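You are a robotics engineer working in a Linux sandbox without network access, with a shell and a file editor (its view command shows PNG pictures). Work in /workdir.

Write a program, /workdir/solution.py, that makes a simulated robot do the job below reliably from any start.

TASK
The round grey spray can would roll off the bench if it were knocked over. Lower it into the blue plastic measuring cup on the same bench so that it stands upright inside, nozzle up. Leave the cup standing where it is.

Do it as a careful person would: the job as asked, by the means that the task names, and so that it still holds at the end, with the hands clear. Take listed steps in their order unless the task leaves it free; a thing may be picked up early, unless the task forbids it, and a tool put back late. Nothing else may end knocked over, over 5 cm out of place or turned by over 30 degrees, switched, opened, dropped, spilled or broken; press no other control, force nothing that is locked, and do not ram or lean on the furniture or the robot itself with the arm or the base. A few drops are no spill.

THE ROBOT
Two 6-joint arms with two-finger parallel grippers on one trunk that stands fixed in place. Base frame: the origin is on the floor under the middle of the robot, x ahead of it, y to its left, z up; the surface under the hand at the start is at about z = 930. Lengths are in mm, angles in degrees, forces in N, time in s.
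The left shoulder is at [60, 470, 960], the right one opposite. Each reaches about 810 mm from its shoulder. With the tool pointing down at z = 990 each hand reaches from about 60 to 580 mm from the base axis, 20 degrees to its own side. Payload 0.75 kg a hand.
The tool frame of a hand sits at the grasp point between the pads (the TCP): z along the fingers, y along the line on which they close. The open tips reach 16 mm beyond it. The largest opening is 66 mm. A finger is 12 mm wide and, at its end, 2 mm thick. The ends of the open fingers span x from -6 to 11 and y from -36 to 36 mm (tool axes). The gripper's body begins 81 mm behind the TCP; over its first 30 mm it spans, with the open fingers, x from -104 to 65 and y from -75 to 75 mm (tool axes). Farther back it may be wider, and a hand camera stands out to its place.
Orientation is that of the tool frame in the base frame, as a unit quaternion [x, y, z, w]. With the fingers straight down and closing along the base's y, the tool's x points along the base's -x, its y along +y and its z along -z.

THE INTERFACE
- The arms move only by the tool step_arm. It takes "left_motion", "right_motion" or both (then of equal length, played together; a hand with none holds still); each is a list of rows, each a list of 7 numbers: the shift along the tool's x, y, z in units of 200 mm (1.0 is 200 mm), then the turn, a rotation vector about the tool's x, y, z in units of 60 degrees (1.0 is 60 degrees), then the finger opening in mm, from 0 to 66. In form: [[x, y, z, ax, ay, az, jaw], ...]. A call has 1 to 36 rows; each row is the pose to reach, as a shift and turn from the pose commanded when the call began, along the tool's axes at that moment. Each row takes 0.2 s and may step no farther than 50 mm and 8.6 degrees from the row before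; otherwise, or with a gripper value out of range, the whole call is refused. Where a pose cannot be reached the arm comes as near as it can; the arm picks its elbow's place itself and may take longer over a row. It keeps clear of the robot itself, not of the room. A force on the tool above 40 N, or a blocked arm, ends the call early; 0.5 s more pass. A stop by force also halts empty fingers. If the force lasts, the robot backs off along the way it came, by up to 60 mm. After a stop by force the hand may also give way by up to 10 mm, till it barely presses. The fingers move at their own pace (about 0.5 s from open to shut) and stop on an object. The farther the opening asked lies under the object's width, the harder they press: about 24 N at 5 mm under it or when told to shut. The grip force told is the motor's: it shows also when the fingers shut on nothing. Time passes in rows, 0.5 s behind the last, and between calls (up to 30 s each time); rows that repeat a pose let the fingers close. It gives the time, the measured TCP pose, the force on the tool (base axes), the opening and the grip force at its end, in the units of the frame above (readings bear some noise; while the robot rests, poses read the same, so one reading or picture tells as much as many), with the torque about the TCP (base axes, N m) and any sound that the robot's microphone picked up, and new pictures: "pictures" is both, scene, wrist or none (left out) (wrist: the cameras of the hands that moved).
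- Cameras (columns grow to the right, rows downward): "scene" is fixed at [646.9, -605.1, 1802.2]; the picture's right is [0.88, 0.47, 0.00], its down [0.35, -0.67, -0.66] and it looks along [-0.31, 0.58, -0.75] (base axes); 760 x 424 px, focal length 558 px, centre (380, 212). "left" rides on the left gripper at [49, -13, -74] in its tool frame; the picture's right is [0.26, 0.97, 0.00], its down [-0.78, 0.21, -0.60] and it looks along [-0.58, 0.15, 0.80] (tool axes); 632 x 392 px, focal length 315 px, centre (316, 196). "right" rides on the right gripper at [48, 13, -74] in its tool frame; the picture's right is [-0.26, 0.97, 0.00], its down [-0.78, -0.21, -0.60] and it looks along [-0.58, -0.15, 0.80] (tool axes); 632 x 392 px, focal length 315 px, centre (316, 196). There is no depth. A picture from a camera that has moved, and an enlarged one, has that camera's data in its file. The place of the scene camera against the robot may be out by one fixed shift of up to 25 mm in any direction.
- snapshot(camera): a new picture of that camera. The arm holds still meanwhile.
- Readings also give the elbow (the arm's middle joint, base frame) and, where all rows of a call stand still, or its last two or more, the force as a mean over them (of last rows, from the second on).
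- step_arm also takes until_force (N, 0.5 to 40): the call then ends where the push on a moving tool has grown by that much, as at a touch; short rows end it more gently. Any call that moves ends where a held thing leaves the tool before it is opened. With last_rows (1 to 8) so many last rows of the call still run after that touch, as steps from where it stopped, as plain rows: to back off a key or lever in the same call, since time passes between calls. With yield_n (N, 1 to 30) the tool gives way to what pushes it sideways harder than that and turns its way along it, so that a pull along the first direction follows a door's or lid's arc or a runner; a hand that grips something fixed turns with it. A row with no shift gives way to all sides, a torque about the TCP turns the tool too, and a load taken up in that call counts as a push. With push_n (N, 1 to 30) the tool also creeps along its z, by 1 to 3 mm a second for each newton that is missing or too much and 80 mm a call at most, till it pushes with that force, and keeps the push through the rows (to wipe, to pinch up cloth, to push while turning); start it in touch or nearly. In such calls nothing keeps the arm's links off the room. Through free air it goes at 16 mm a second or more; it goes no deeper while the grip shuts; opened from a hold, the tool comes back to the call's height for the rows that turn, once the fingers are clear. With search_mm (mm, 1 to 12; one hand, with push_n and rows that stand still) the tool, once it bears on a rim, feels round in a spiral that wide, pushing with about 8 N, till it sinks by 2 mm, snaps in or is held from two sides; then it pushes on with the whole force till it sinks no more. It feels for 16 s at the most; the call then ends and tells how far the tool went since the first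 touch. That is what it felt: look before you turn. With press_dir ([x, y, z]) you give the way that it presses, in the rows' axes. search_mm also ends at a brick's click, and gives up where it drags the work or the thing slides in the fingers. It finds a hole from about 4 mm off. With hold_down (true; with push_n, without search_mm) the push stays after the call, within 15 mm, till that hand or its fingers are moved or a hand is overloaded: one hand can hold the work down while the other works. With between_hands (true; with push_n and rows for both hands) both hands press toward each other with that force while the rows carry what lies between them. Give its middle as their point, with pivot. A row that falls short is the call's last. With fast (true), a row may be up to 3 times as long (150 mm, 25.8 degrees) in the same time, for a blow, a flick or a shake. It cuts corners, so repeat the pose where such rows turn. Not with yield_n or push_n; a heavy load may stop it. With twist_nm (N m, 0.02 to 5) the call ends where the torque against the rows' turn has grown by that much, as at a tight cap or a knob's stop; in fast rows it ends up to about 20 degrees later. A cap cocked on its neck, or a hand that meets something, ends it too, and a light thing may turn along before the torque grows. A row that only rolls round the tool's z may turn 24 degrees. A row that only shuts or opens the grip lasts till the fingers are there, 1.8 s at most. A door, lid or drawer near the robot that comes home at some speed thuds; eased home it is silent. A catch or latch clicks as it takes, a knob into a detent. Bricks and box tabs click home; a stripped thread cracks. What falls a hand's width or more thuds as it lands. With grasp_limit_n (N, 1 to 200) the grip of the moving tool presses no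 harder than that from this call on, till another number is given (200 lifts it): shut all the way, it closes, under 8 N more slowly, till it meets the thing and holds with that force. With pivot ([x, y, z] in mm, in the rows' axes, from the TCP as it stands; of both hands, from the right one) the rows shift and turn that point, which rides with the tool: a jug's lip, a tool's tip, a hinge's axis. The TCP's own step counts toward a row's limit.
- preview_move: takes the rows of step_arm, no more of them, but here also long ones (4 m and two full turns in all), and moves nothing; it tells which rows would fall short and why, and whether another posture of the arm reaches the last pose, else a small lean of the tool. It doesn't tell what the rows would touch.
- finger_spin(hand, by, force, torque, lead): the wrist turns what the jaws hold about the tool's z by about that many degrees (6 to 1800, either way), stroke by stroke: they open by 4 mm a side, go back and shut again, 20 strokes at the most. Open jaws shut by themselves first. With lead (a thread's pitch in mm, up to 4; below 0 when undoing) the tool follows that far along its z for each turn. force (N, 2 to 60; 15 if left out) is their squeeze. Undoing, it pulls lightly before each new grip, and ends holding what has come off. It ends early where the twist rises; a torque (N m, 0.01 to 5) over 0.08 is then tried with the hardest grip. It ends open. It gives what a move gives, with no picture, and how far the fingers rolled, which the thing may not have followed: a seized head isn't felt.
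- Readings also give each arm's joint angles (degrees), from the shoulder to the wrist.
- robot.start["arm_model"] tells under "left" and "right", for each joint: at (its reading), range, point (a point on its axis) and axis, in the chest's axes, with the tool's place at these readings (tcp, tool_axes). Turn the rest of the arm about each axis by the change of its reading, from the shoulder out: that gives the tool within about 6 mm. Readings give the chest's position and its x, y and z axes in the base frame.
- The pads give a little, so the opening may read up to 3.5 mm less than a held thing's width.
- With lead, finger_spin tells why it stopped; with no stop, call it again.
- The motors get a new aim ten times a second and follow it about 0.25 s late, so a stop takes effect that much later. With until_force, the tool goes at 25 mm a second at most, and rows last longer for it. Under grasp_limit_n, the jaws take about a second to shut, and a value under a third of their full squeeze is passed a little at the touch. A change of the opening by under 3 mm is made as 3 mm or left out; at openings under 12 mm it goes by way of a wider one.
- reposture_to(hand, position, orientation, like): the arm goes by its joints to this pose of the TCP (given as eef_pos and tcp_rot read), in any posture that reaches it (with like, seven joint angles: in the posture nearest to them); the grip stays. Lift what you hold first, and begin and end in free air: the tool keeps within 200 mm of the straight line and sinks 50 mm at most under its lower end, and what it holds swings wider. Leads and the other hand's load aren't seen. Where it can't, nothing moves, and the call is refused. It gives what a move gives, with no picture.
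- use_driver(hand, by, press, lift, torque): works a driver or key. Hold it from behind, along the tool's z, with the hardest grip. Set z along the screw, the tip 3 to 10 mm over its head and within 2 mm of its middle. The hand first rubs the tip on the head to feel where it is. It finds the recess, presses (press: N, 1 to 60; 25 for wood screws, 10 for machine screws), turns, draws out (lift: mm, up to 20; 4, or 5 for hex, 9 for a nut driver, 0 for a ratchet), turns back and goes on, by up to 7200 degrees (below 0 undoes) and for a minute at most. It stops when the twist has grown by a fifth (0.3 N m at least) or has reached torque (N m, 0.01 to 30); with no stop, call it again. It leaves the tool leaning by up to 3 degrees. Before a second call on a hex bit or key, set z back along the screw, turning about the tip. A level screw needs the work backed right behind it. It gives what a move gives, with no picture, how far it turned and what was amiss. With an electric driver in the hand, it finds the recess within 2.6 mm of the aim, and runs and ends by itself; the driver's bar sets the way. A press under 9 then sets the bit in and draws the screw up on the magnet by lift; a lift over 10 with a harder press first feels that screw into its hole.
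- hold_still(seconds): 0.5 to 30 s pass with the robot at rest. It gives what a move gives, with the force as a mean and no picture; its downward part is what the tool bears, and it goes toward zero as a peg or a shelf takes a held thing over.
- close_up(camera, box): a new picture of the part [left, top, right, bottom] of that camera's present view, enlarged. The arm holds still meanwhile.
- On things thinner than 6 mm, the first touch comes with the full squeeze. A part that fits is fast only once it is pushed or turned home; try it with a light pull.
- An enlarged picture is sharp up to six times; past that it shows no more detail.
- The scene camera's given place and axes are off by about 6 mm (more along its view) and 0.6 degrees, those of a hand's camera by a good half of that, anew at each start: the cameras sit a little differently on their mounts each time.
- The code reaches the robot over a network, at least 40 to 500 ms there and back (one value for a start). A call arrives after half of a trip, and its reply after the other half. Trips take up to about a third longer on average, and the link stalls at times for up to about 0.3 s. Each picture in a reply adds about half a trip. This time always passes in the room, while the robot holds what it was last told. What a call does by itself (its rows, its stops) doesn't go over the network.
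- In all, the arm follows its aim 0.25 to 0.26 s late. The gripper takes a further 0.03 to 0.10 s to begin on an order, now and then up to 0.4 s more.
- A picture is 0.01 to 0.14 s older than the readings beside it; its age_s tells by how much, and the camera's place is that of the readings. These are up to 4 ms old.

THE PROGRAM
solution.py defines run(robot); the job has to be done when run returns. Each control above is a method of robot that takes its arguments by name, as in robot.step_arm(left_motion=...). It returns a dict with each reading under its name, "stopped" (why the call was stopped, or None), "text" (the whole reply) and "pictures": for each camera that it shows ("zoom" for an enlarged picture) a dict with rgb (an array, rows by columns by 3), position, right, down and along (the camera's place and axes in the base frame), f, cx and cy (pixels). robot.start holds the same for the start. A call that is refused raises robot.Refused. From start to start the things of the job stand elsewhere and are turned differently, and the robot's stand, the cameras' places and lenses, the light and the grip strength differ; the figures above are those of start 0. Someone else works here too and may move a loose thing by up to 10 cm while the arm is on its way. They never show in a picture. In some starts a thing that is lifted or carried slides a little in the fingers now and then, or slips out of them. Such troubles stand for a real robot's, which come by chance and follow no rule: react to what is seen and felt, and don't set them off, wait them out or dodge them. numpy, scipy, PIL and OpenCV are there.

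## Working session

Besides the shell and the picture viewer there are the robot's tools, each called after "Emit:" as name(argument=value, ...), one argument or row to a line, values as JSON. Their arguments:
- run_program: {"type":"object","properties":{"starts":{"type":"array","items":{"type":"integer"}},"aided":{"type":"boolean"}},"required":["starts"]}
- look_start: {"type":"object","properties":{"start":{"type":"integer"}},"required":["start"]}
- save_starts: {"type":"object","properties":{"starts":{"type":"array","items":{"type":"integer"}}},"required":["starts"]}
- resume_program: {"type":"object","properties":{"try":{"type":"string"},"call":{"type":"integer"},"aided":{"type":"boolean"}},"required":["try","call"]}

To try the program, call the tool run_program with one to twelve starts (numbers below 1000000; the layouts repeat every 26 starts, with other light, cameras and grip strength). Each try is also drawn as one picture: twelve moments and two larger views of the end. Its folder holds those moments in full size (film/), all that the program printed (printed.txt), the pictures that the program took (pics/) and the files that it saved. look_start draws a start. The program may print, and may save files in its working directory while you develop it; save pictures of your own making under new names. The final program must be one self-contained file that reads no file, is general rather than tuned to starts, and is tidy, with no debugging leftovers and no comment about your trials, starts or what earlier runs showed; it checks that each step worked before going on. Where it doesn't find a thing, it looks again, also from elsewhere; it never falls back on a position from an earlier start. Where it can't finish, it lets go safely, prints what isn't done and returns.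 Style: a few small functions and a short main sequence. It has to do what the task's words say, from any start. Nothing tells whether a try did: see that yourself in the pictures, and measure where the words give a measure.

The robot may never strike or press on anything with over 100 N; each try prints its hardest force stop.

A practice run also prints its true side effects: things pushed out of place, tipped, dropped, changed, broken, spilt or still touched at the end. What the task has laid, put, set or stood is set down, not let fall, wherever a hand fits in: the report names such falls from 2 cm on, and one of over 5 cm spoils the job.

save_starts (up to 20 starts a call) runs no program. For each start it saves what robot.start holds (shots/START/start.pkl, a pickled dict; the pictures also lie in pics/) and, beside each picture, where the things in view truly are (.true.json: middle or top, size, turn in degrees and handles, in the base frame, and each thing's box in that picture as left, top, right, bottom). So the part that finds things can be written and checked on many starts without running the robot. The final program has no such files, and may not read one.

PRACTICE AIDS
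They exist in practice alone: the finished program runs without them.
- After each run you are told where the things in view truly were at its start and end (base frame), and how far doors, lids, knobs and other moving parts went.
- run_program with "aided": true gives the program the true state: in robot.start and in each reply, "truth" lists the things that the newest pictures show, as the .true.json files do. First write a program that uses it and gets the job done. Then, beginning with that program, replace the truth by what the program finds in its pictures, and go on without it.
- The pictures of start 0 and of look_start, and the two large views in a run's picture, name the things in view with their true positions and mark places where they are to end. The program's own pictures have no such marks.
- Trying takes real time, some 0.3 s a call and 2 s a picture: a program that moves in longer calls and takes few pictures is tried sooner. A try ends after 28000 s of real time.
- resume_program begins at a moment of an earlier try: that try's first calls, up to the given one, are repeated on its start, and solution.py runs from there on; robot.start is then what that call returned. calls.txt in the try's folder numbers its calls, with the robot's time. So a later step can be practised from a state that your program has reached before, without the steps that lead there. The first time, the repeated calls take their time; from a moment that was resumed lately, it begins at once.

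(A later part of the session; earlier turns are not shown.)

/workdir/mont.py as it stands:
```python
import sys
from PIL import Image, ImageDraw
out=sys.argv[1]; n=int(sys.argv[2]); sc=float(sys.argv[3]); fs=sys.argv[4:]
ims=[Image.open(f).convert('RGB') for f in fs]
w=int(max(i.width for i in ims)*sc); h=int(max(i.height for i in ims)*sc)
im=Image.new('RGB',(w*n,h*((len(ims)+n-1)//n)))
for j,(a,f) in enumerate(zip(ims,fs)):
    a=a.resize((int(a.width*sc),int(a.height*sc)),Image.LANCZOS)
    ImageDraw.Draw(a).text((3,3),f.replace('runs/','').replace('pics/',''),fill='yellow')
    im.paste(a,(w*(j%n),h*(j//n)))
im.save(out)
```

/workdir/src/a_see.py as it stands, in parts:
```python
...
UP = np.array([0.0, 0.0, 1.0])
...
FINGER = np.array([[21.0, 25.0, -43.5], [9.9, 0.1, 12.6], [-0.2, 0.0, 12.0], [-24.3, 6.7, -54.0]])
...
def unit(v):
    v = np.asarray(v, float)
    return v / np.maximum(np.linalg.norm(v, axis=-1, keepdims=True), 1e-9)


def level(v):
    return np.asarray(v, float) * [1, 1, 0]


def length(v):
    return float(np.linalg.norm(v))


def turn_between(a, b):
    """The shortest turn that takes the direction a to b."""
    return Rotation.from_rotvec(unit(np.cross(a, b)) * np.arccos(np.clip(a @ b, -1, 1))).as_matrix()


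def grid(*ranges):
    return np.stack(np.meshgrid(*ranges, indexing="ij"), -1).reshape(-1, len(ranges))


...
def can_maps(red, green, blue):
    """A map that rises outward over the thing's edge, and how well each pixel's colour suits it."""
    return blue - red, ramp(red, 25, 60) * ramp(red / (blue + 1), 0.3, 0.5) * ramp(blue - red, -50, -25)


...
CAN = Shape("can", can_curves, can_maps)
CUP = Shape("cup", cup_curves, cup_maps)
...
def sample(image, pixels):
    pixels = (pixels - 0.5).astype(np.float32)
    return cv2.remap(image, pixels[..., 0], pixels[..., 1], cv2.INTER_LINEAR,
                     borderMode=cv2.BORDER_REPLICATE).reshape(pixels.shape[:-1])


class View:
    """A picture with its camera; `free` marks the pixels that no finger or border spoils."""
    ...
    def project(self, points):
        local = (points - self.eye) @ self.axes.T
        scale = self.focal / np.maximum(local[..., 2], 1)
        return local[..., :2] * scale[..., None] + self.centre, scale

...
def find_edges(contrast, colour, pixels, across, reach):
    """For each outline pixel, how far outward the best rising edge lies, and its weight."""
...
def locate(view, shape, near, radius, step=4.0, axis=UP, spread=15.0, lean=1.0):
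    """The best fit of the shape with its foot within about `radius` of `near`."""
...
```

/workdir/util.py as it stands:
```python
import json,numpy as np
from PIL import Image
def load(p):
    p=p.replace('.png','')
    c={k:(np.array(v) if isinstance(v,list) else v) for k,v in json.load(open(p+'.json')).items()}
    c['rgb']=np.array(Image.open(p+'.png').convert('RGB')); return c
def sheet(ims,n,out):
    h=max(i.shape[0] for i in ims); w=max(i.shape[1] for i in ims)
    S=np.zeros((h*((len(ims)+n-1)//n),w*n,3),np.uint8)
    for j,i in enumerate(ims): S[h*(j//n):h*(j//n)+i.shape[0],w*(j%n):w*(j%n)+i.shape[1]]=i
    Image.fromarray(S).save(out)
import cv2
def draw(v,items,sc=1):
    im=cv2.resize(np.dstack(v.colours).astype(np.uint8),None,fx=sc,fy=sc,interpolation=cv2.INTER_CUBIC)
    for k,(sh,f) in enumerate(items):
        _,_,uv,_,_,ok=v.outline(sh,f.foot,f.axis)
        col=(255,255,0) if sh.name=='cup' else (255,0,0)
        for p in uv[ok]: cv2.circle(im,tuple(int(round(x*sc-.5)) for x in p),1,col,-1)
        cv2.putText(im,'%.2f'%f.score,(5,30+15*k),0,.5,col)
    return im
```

```bash
cd /workdir; cat > src/b_arm.py <<'E'


# ---------------------------------------------------------------- the arm

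def fingers(opening):
    """Corners of both fingers in tool axes."""
    return [(FINGER + [0, opening / 2, 0]) * [1, side, 1] for side in (1, -1)]


def finger_edges(opening):
    """Points on the fingers' outlines and the outlines' directions there, in tool axes."""
    points, directions = [], []
    for side, corners in zip((1, -1), fingers(opening)):
        for k, shares in enumerate(((0.55, 0.92, 8), (0.25, 0.75, 5), (0.05, 0.6, 12))):
            edge = corners[k + 1] - corners[k]
            points += [corners[k] + share * edge for share in np.linspace(*shares)]
            directions += [side * edge] * shares[2]
    return np.array(points), np.array(directions)


class Arm:
    """One arm: its readings, the pose it was last told, and what its camera has shown to be amiss."""

    def __init__(self, robot, hand):
        self.robot, self.hand, self.reply = robot, hand, robot.start
        self.side = 1 if hand == "left" else -1
        self.shoulder = np.add(robot.start["arm_model"][hand]["point"][1], robot.start["chest position"])
        self.skew = np.eye(3)       # true tool axes in the tool axes as they read
        self.mount = np.zeros(3)    # true minus given place of the camera, in tool axes
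        self.aim, self.aim_rot, self.jaw = self.pos, self.read_rot, 66.0

    def read(self, name):
        return self.reply[f"{self.hand}_{name}"]

    @property
    def pos(self):
        return np.array(self.read("eef_pos"), float)

    @property
    def read_rot(self):
        return Rotation.from_quat(self.read("tcp_rot")).as_matrix()

    @property
    def rot(self):
        return self.read_rot @ self.skew

    def look(self):
        """A new view from the hand's camera, with its errors taken out and the fingers masked."""
        view = View(self.robot.snapshot(camera=self.hand)["pictures"][self.hand])
        view.eye = self.pos + self.rot @ (self.read_rot.T @ (view.eye - self.pos) + self.mount)
        view.axes = view.axes @ self.read_rot @ self.rot.T
        for corners in fingers(self.read("gripper_width")):
            upper, tip_a, tip_b, lower = view.project(self.pos + corners @ self.rot.T)[0]
            wedge = np.int32([tip_a + 2000 * unit(upper - tip_a), tip_a, tip_b, tip_b + 2000 * unit(lower - tip_b)])
            cv2.fillPoly(view.free, [wedge], 0)
            cv2.polylines(view.free, [wedge], False, 0, 10)
        return view

    def calibrate(self):
        """Find where the camera sits on its mount from where it sees the open fingers."""
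        view = self.look()
        points, directions = (v @ self.rot.T for v in finger_edges(self.read("gripper_width")))
        points += self.pos
        normals = unit(np.cross(points - view.eye, directions))
        across, blue = unit(normals @ view.axes[:2].T), view.colours[2]
        shifts = grid(np.arange(-12, 13), np.arange(-12, 13), np.arange(-16, 17, 2)) @ view.axes
        pixels = view.project(points - shifts[:, None])[0]
        shift = shifts[np.tanh((sample(blue, pixels + 3 * across) - sample(blue, pixels - 3 * across)) / 80).sum(1).argmax()]
        for reach in (5, 3, 2, 2):
            pixels, scale = view.project(points - shift)
            offset, weight = find_edges(blue / 4, np.ones_like(blue), pixels, across, reach)
            weight = weight / (1 + (2 * offset / reach) ** 2)
            shift = shift - np.linalg.lstsq((weight * scale)[:, None] * normals, weight * offset, rcond=None)[0]
        if weight.mean() > 0.5:
            self.mount = self.mount + self.rot.T @ shift
        return weight.mean()
E
cat > t5.py <<'E'
import sys,time,glob,pickle
exec(open('src/a_see.py').read()+open('src/b_arm.py').read())
from util import *
np.set_printoptions(precision=1,suppress=True,linewidth=200)
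class Fake:
    def snapshot(s,camera): return s.r
ims=[]
for f in sorted(glob.glob('runs/005*/log.pkl')):
    h,log=pickle.load(open(f,'rb')); rb=Fake(); rb.start=rb.r=log[0]; a=Arm(rb,h); q=a.calibrate(); print(f,h,round(q,2),a.mount)
    can=np.r_[log[0]['truth'][0]['centre'][:2],930]; near=can
    for k,r in enumerate(log[5:]):
        rb.r=a.reply=r; q=a.calibrate(); v=a.look(); t0=time.time()
        ft=locate(v,CAN,near,130 if k==0 else 25,step=5 if k==0 else 3,lean=4)
        T=turn_between(ft.axis,UP); a.skew=a.read_rot.T@T@a.rot; near=a.pos+T@(ft.foot-a.pos)
        print('   ',round(q,2),a.mount,round(ft.score,2),near-can,np.degrees(Rotation.from_matrix(a.skew).as_rotvec()),round(time.time()-t0,1))
        if k==2: ims.append(draw(v,[(CAN,ft)])[:300,150:500])
sheet(ims,4,'pics/m.png')
E
python t5.py
```

```text
runs/005_start0/log.pkl left 0.93 [-1.2  2.9  0.9]
    0.93 [-1.2  3.3  0.6] 0.94 [15.6 23.6 -4.8] [2.9 1.5 6.7] 0.3
    0.91 [-1.4  2.9  0.9] 0.95 [18.5 24.  -1.8] [2.8 1.3 6.7] 0.2
    0.91 [-1.3  3.3  0.5] 0.94 [18.7 23.5  0.2] [2.8 0.9 6.6] 0.2
runs/005_start14/log.pkl right 0.76 [-0.5 -3.1 -1.4]
    0.75 [-0.7 -3.  -1.7] 0.84 [ -1.8 -10.8  -4.1] [0.3 2.  0.7] 0.3
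    0.72 [-0.4 -2.7 -2. ] 0.84 [  0.9 -13.9  -2.1] [0.3 1.7 0.7] 0.2
    0.75 [-0.5 -3.1 -2.1] 0.84 [  2.3 -15.5  35. ] [0.2 1.9 0.6] 0.2
runs/005_start16/log.pkl right 0.78 [ 2.9 -1.5  5. ]
    0.86 [ 2.9 -1.8  4.9] 0.87 [-1.3 -5.3  1.4] [ 0.3 -0.2  0.6] 0.3
    0.9 [ 3.1 -1.5  5. ] 0.81 [-1.5 -5.5  1.5] [ 0.3 -0.7  0.6] 0.2
    0.92 [ 2.9 -1.7  5. ] 0.85 [-0.7 -5.1 39.3] [ 0.2 -0.1  0.5] 0.2
runs/005_start17/log.pkl left 0.86 [-1.9  1.2  1.5]
    0.85 [-1.7  1.   1.4] 0.96 [-7.7  8.1  5.7] [ 1.5 -0.3  3.5] 0.3
    0.86 [-2.1  0.9  1.1] 0.92 [-5.1  7.5  5.3] [1.5 0.2 3.5] 0.2
    0.84 [-2.2  1.1  1.2] 0.97 [-4.4  7.7  7.1] [1.5 0.8 3.4] 0.2
runs/005_start18/log.pkl right 0.8 [ 1.1 -4.5  2.4]
    0.8 [ 1.4 -4.5  2.3] 0.83 [ 0.6 -6.  -0. ] [1.5 0.3 3.7] 0.3
    0.78 [ 1.3 -4.9  2.9] 0.8 [ 2.9 -6.1  0.2] [ 1.5 -0.3  3.8] 0.2
    0.82 [ 1.4 -4.9  2.9] 0.85 [ 3.9 -6.1 38. ] [1.5 0.1 3.7] 0.2
runs/005_start4/log.pkl left 0.92 [-4.  -0.8  3.4]
    0.9 [-3.7 -0.9  3.6] 0.94 [-13.9  -1.6   1.5] [ 1.6 -0.7  3.6] 0.4
    0.9 [-3.9 -0.8  3.3] 0.87 [-13.9  -0.4  -0.9] [ 1.6 -0.1  3.8] 0.2
    0.94 [-3.8 -0.7  3.6] 0.9 [-13.    0.2  -0.1] [1.6 0.9 3.6] 0.2
runs/005_start8/log.pkl left 0.87 [ 1.2  4.  -7.3]
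    0.81 [ 1.7  4.2 -6.8] 0.94 [-4.2 -0.   5. ] [-0.1 -1.9 -0.2] 0.3
    0.86 [ 1.6  4.  -6.9] 0.95 [-4.8 -2.8  4.4] [-0.1 -1.8 -0.2] 0.2
    0.88 [ 1.4  4.4 -6.9] 0.98 [-4.5 -4.8  6.1] [-0.1 -1.1 -0.1] 0.2
runs/005_start9/log.pkl right 0.86 [ 2.   0.2 -6.8]
    0.89 [ 2.1  0.2 -6.5] 0.86 [-1.  -9.4  0.9] [ 0.3 -0.1  0.7] 0.4
    0.87 [ 2.5 -0.1 -6.6] 0.81 [ 1.  -8.9  1.6] [ 0.3 -0.3  0.7] 0.2
    0.9 [ 2.3 -0.1 -6.4] 0.83 [ 1.8 -8.5  5. ] [ 0.3 -0.2  0.8] 0.2
```

View /workdir/pics/m.png

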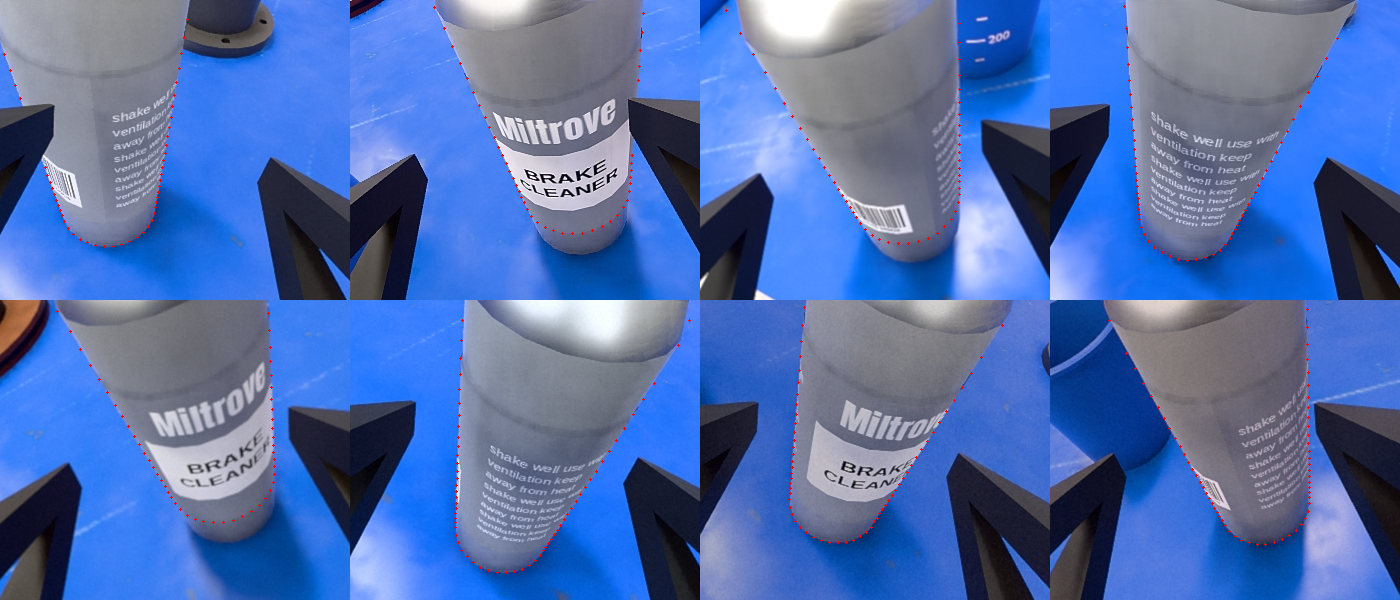

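```bash
cd /workdir; sed -i 's|return blue - red, ramp(red, 25, 60)|return (blue - red) / 3, ramp(red, 25, 60)|' src/a_see.py; python t5.py | grep -v runs | awk 'NR%3==0'
cat >> src/b_arm.py <<'E'

    def send(self, pos, rot, step=20.0, hold=0, **options):
        """Ease the commanded pose along a straight line; False if the call was stopped."""
        shift = self.aim_rot.T @ (pos - self.aim)
        turn = Rotation.from_matrix(self.aim_rot.T @ rot).as_rotvec(degrees=True)
        count = int(np.clip(np.ceil(1.5 * max(length(shift) / step, length(turn) / 6)), 1, 36 - hold))
        shares = np.minimum(np.arange(1, count + hold + 1) / count, 1)
        shares = shares ** 2 * (3 - 2 * shares)
        rows = [np.r_[share * shift / 200, share * turn / 60, self.jaw].tolist() for share in shares]
        self.reply = self.robot.step_arm(**{f"{self.hand}_motion": rows}, **options)
        self.aim, self.aim_rot = (self.pos, self.read_rot) if self.reply["stopped"] else (pos, rot)
        return not self.reply["stopped"]

    def move(self, pos, rot, step=20.0, **options):
        return self.send(pos, rot @ self.skew.T, step, **options)

    def nudge(self, pos, rot, step=8.0, **options):
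        """Go by what the readings lack, which takes out the sag of the soft joints."""
        return self.send(self.aim + pos - self.pos, rot @ self.rot.T @ self.aim_rot, step, **options)

    def swing(self, pos, rot):
        """Go to a far pose by the joints."""
        rot = rot @ self.skew.T
        self.reply = self.robot.reposture_to(hand=self.hand, position=pos.tolist(),
                                             orientation=Rotation.from_matrix(rot).as_quat().tolist())
        self.aim, self.aim_rot = pos, rot


def tool_axes(yaw, pitch):
    """Fingers along `yaw`, tipped down by `pitch`, closing level, with the camera on top."""
    yaw, pitch = np.radians([yaw, pitch])
    along = np.array([np.cos(yaw) * np.cos(pitch), np.sin(yaw) * np.cos(pitch), -np.sin(pitch)])
    top = unit(UP - along * along[2])
    return np.c_[top, np.cross(along, top), along]
E
cat > exp.py <<'E'

np.set_printoptions(precision=1,suppress=True,linewidth=200)
LOG=open('log.txt','w')
def log(*a): print(*a,file=LOG,flush=True)
def show(a,tag):
    r=a.reply
    log(tag,'t',r['clock'],'p',a.pos,'lag',a.pos-a.aim,'F',a.read('wrist_force'),'w',a.read('gripper_width'),a.read('gripper_force'),r['stopped'],[(t['centre'],t['tilt'],t['yaw']) for t in r.get('truth',[])[:1]])
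TIP=np.array([4.8,0,12.3])
def see(a,near,radius=20,step=3,spread=(15,15,3)):
    ft=locate(a.look(),CAN,near,radius,step=step,lean=4,spread=spread)
    return ft
def run(robot):
    v=View(robot.start['pictures']['scene'])
    can,cup=(locate(v,sh,np.array([500,0,930.]),380,step=5,spread=(20,20,3),lean=.5).foot for sh in(CAN,CUP))
    a=min((Arm(robot,h) for h in('left','right')),key=lambda a:length(can-a.shoulder))
    az=np.degrees(np.arctan2(*(can-a.shoulder)[1::-1]))
    R=tool_axes(az+18*a.side,22); h=unit(level(R[:,2]))
    a.swing(can-110*h+240*UP,R); a.move(a.aim,R); log(a.calibrate(),a.mount)
    ft=see(a,can,130,5,15)
    for d,z in((70,160),(40,128),(25,128),(16,128),(10,128),(4,128),(-4,128),(-14,128)):
        if d>=16:
            T=turn_between(ft.axis,UP); a.skew=a.read_rot.T@T@a.rot; can=a.pos+T@(ft.foot-a.pos)
        elif d>=4: can=ft.foot+128*(ft.axis-UP)
        a.nudge(can+z*UP-d*h-R@TIP,R,step=20 if d>30 else 5); show(a,d)
        ft=see(a,can); e=ft.foot+128*ft.axis-a.pos-a.rot@TIP
        log('    seen',round(ft.score,2),np.array([e@h,e@R[:,1],e[2]]),'tilt',np.degrees([ft.axis@h,ft.axis@R[:,1]]))
    a.jaw=0; a.send(a.aim,a.aim_rot,hold=3); show(a,'shut'); 
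    p=a.pos
    for dz in(0,15,130,15,0):
        a.move(p+dz*UP,R,pictures='scene'); show(a,dz)
        ft=see(a,can+a.pos-p); e=ft.foot+128*ft.axis-a.pos-a.rot@TIP
        log('    seen',round(ft.score,2),np.array([e@h,e@R[:,1],e[2]]),'tilt',np.degrees([ft.axis@h,ft.axis@R[:,1]]))
    a.jaw=66; a.send(a.aim,a.aim_rot,hold=3); show(a,'open')
    for k in range(4):
        a.move(a.aim-10*h,R,step=5); show(a,'back')
E
cat src/a_see.py src/b_arm.py exp.py > solution.py
```

```text
    0.91 [-1.3  3.3  0.5] 0.92 [18.7 23.5  0.2] [2.8 0.9 6.6] 0.2
    0.75 [-0.5 -3.1 -2.1] 0.79 [  1.7 -15.6  -1. ] [0.3 1.2 0.8] 0.2
    0.92 [ 2.9 -1.7  5. ] 0.75 [-0.9 -5.1  3.9] [ 0.3 -0.5  0.7] 0.2
    0.84 [-2.2  1.1  1.2] 0.96 [-4.4  7.7  7.3] [1.5 0.8 3.4] 0.2
    0.82 [ 1.4 -4.9  2.9] 0.78 [ 3.9 -6.1 33.8] [ 1.5 -0.1  3.6] 0.2
    0.94 [-3.8 -0.7  3.6] 0.88 [-12.9   0.1   0.5] [1.6 1.  3.6] 0.2
    0.88 [ 1.4  4.4 -6.9] 0.94 [-4.5 -4.8  5.6] [-0.1 -1.2 -0.1] 0.2
    0.9 [ 2.3 -0.1 -6.4] 0.81 [ 1.8 -8.5  5. ] [ 0.3 -0.2  0.8] 0.3
```

Emit:
run_program(
  starts=[4,18],
  aided=true,
)

```text
start 4: the program ran to its end; ended at 39 s after 36 calls; force stops 0; side effects: none; picture: runs/006_start4/film.png
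truly, at the start (base frame, mm): brake cleaner can middle [405.0, 51.0, 1027.0], turned 14.0 degrees; mixing cup middle [489.0, 216.0, 985.0], turned 159.0 degrees
truly, at the end (base frame, mm): brake cleaner can middle [405.0, 51.0, 1027.0], turned 11.0 degrees; mixing cup middle [489.0, 216.0, 985.0], turned 159.0 degrees; spare hub bearing middle [623.0, -200.0, 980.0], slid to 0.0 (shut 0.0, open 16.0); wheel hub middle [623.0, -200.0, 956.0], turned -70.0 degrees
truly, parts that move: spare hub bearing slides from 0 (shut) to 16 (open) mm: 0 at the start, 0 to 0 on the way, 0 at the end

start 18: the program ran to its end; ended at 38 s after 36 calls; force stops 0; side effects: none; picture: runs/006_start18/film.png
truly, at the start (base frame, mm): brake cleaner can middle [528.0, -203.0, 1027.0], turned -63.0 degrees; mixing cup middle [485.0, 54.0, 985.0], turned -129.0 degrees; spare hub bearing middle [607.0, -500.0, 980.0], slid to 0.0 (shut 0.0, open 16.0); wheel hub middle [607.0, -500.0, 956.0], turned -70.0 degrees
truly, at the end (base frame, mm): brake cleaner can middle [530.0, -203.0, 1027.0], turned -65.0 degrees; mixing cup middle [485.0, 54.0, 985.0], turned -129.0 degrees; spare hub bearing middle [607.0, -500.0, 980.0], slid to 0.0 (shut 0.0, open 16.0); wheel hub middle [607.0, -500.0, 956.0], turned -70.0 degrees
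truly, parts that move: spare hub bearing slides from 0 (shut) to 16 (open) mm: 0 at the start, 0 to 0 on the way, 0 at the end
```

```bash
cd /workdir; cat runs/006*/log.txt
```

```text
0.8107573222707478 [ 1.4 -4.7  3. ]
70 t 7.9 p [ 448.4 -225.4 1091.3] lag [ 0.3 -0.2 -0.2] F [-0.8, 2.3, 6.5] w 66.0 0.0 None [([528.0, -203.0, 1027.0], 0, -63.0)]
    seen 0.77 [ 70.9   1.7 -32. ] tilt [-0.9 -0.1]
40 t 9.7 p [ 476.7 -220.8 1056.4] lag [-1.4 -0.5 -1.7] F [-3.1, 0.4, 5.0] w 66.0 0.0 None [([528.0, -203.0, 1027.0], 0, -63.0)]
    seen 0.74 [43.5  0.   3.8] tilt [0.1 0. ]
25 t 11.8 p [ 493.6 -217.6 1055. ] lag [-2.6 -1.1 -7. ] F [-11.1, -6.9, -2.0] w 66.0 0.1 None [([528.0, -203.0, 1027.0], 0, -63.0)]
    seen 0.69 [25.8 -0.3  6.8] tilt [0.2 0. ]
16 t 13.6 p [ 501.5 -215.7 1062. ] lag [-4.1 -1.5 -6.7] F [-10.8, -6.3, -1.0] w 66.0 0.1 None [([528.0, -203.0, 1027.0], 0, -63.0)]
    seen 0.67 [17.5 -0.2 -0.7] tilt [0.2 0. ]
10 t 15.2 p [ 509.3 -214.3 1060.3] lag [-3.7 -1.8 -7.8] F [-11.2, -7.8, -0.3] w 66.0 0.1 None [([528.0, -203.0, 1027.0], 0, -63.0)]
    seen 0.62 [ 9.3 -0.2  0.7] tilt [-0.1  0.2]
4 t 16.6 p [ 514.8 -212.7 1061. ] lag [-3.3 -1.5 -7.8] F [-11.7, -6.6, -0.9] w 66.0 0.0 None [([528.0, -203.0, 1027.0], 0, -63.0)]
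    seen 0.69 [ 4.2  0.3 -0.6] tilt [0.2 0.1]
-4 t 18.1 p [ 522.8 -211.1 1061.3] lag [-2.8 -1.2 -7.5] F [-12.6, -6.9, -2.8] w 66.0 0.0 None [([528.0, -203.0, 1027.0], 0, -63.0)]
    seen 0.69 [-4.1 -0.1 -0.6] tilt [ 0.3 -0. ]
-14 t 19.7 p [ 531.9 -208.9 1060.8] lag [-2.9 -0.8 -7.7] F [-12.2, -5.7, -2.3] w 66.0 0.1 None [([528.0, -203.0, 1027.0], 0, -63.0)]
    seen 0.59 [-13.2  -0.1   0.5] tilt [ 0.7 -0.1]
shut t 21.6 p [ 532.4 -208.7 1060.8] lag [-2.4 -0.6 -7.7] F [-10.5, -6.3, -0.4] w 63.5 24.9 None [([528.0, -203.0, 1027.0], 0, -63.0)]
0 t 22.4 p [ 532.8 -208.7 1060.8] lag [0.4 0.  0. ] F [-0.2, -0.8, 4.9] w 63.5 24.8 None [([528.0, -202.0, 1027.0], 0, -63.0)]
    seen 0.62 [-13.5  -0.5   0.7] tilt [ 0.6 -0.1]
15 t 23.8 p [ 532.5 -208.3 1060.5] lag [  0.1   0.4 -15.3] F [-2.7, -4.7, -4.4] w 63.5 24.7 None [([528.0, -202.0, 1027.0], 0, -63.0)]
    seen 0.66 [-13.5  -0.2   1. ] tilt [ 0.7 -0.3]
130 t 26.6 p [ 538.9 -202.2 1152.6] lag [  6.5   6.5 -38.2] F [2.0, 1.6, -14.4] w 63.5 25.1 None [([537.0, -198.0, 1122.0], 2, -63.0)]
    seen 0.78 [-13.5  -0.2   1.1] tilt [ 2.3 -1.2]
15 t 29.4 p [ 533.1 -209.6 1067.4] lag [ 0.7 -0.9 -8.4] F [0.8, 1.4, 2.1] w 63.5 24.7 None [([530.0, -203.0, 1034.0], 1, -63.0)]
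    seen 0.65 [-13.3  -0.3   0.7] tilt [-0.1 -0.2]
0 t 30.9 p [ 533.  -209.8 1061.3] lag [ 0.6 -1.1  0.5] F [2.6, 2.5, 7.6] w 63.5 25.3 None [([529.0, -203.0, 1027.0], 1, -63.0)]
    seen 0.65 [-13.5  -0.5   0.4] tilt [-0.3 -0.1]
open t 32.7 p [ 532.7 -209.1 1059.8] lag [ 0.3 -0.4 -1. ] F [0.5, 2.2, 5.3] w 66.0 0.1 None [([531.0, -203.0, 1027.0], 0, -63.0)]
back t 34.1 p [ 524.9 -210.2 1045. ] lag [  2.3   0.6 -15.8] F [11.9, 7.5, -0.7] w 66.0 0.0 None [([531.0, -203.0, 1027.0], 0, -63.0)]
back t 35.5 p [ 516.3 -212.  1041.7] lag [  3.5   0.9 -19.1] F [14.0, 8.0, -1.5] w 66.0 0.0 None [([530.0, -203.0, 1027.0], 0, -64.0)]
back t 36.9 p [ 506.5 -213.8 1041.6] lag [  3.4   1.2 -19.2] F [13.3, 8.9, -1.3] w 66.0 0.0 None [([530.0, -203.0, 1027.0], 0, -65.0)]
back t 38.3 p [ 496.6 -215.4 1042.2] lag [  3.3   1.7 -18.6] F [13.3, 8.4, -2.0] w 66.0 0.0 None [([530.0, -203.0, 1027.0], 0, -65.0)]
0.9228223623302938 [-4.1 -0.7  3.4]
70 t 8.1 p [ 319.1   99.4 1106.6] lag [1.  1.5 1.2] F [0.7, -1.6, 6.5] w 66.1 0.2 None [([405.0, 51.0, 1027.0], 0, 14.0)]
    seen 0.81 [ 73.3   3.5 -48.1] tilt [2.2 0.2]
40 t 10.2 p [ 344.5   80.2 1053.4] lag [-1.5  3.9 -7.6] F [-6.8, 11.1, -1.8] w 66.1 0.1 None [([405.0, 51.0, 1027.0], 0, 14.0)]
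    seen 0.91 [42.4 -0.4  8.3] tilt [-0.2 -0.2]
25 t 12.4 p [ 359.    70.2 1061.6] lag [-2.   2.8 -7.4] F [-7.4, 11.6, -1.8] w 66.1 0.1 None [([405.0, 51.0, 1027.0], 0, 14.0)]
    seen 0.85 [25.  -1.1 -4.3] tilt [-0.7 -0.2]
16 t 14.2 p [ 367.    66.4 1056.2] lag [-2.2  2.8 -8. ] F [-8.1, 10.3, -0.4] w 66.1 0.0 None [([405.0, 51.0, 1027.0], 0, 14.0)]
    seen 0.79 [16.8 -0.4  1.3] tilt [0.7 0. ]
10 t 15.8 p [ 373.1   63.9 1056.9] lag [-2.   3.5 -8.5] F [-9.2, 11.2, -1.4] w 66.1 0.0 None [([405.0, 51.0, 1027.0], 0, 14.0)]
    seen 0.72 [10.2  0.4  1.8] tilt [0.8 0.1]
4 t 17.4 p [ 377.7   58.4 1058.8] lag [-2.4  1.7 -8.5] F [-7.5, 13.5, -2.6] w 66.1 0.0 None [([405.0, 51.0, 1027.0], 0, 14.0)]
    seen 0.73 [ 3.4 -1.5 -1.3] tilt [ 0.3 -0. ]
-4 t 18.9 p [ 385.    55.2 1059. ] lag [-2.3  0.9 -8.4] F [-9.6, 11.6, -0.1] w 66.1 0.1 None [([405.0, 51.0, 1027.0], 0, 14.0)]
    seen 0.71 [-4.2 -0.2 -3.1] tilt [0.3 0.1]
-14 t 20.4 p [ 393.6   51.3 1058.9] lag [-2.1  1.4 -8.3] F [-9.3, 11.3, -0.2] w 66.1 0.1 None [([405.0, 51.0, 1027.0], 0, 14.0)]
    seen 0.78 [-13.6   1.   -2.9] tilt [0.4 0.1]
shut t 22.3 p [ 393.8   50.5 1059.1] lag [-1.9  0.6 -8.1] F [-5.8, 10.0, 0.3] w 63.5 33.0 None [([406.0, 51.0, 1027.0], 0, 14.0)]
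0 t 23.1 p [ 393.7   50.3 1059. ] lag [-0.1 -0.2 -0.1] F [-3.5, 5.2, 2.4] w 63.5 32.9 None [([405.0, 51.0, 1027.0], 0, 14.0)]
    seen 0.72 [-13.9  -0.   -3.1] tilt [0.5 0.2]
15 t 24.5 p [ 393.6   49.6 1060. ] lag [ -0.2  -0.9 -14.1] F [-2.7, 6.9, -4.0] w 63.5 32.7 None [([405.0, 51.0, 1027.0], 0, 14.0)]
    seen 0.7 [-14.3  -0.6  -4.3] tilt [ 0.1 -0.1]
130 t 27.4 p [ 398.2   42.9 1151.7] lag [  4.4  -7.6 -37.4] F [1.1, -0.4, -14.5] w 63.5 33.3 None [([404.0, 50.0, 1083.0], 2, 11.0)]
    seen 0.72 [-22.4 -12.7  -3.2] tilt [-1.5 -3.5]
15 t 30.2 p [ 395.3   49.8 1091. ] lag [ 1.5 -0.7 16.9] F [7.4, -13.3, 16.2] w 63.5 32.6 None [([404.0, 52.0, 1027.0], 1, 11.0)]
    seen 0.59 [-16.8  -0.6  -0.4] tilt [ 0.  -0.2]
0 t 31.6 p [ 395.    50.1 1089.2] lag [ 1.2 -0.4 30.1] F [7.0, -13.0, 22.4] w 63.5 33.0 None [([404.0, 52.0, 1027.0], 1, 11.0)]
    seen 0.57 [-16.5  -0.7  -1.1] tilt [ 0.3 -0.1]
open t 33.5 p [ 393.1   50.7 1057.8] lag [-0.7  0.2 -1.3] F [0.7, -1.5, 3.0] w 66.1 0.0 None [([405.0, 51.0, 1027.0], 0, 11.0)]
back t 34.9 p [ 387.7   53.6 1045.7] lag [  2.4  -2.2 -13.4] F [7.3, -11.0, 0.5] w 66.1 0.1 None [([405.0, 51.0, 1027.0], 0, 11.0)]
back t 36.3 p [ 380.    58.4 1040.1] lag [  3.2  -2.7 -19. ] F [9.6, -13.8, -1.7] w 66.1 0.0 None [([405.0, 51.0, 1027.0], 0, 11.0)]
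back t 37.7 p [ 371.7   63.1 1040.5] lag [  3.4  -3.2 -18.6] F [8.6, -14.0, -1.1] w 66.1 0.1 None [([405.0, 51.0, 1027.0], 0, 11.0)]
back t 39.1 p [ 362.8   69.2 1042.3] lag [  3.   -2.4 -16.8] F [9.6, -12.9, 0.2] w 66.1 0.1 None [([405.0, 51.0, 1027.0], 0, 11.0)]
```

```bash
cd /workdir; d=runs/006_start4/pics; ls $d | grep png | xargs; python mont.py pics/m.png 3 0.75 $(ls $d/*left.png | tail -4 | head -3) $(ls $d/*scene.png | tail -4 | head -3)
```

```text
000_left.png 000_right.png 000_scene.png 004_left.png 005_left.png 007_left.png 009_left.png 012_left.png 014_left.png 016_left.png 018_left.png 021_left.png 023_left.png 025_scene.png 026_left.png 027_scene.png 028_left.png 029_scene.png 030_left.png 031_scene.png 032_left.png 033_scene.png 034_left.png
```

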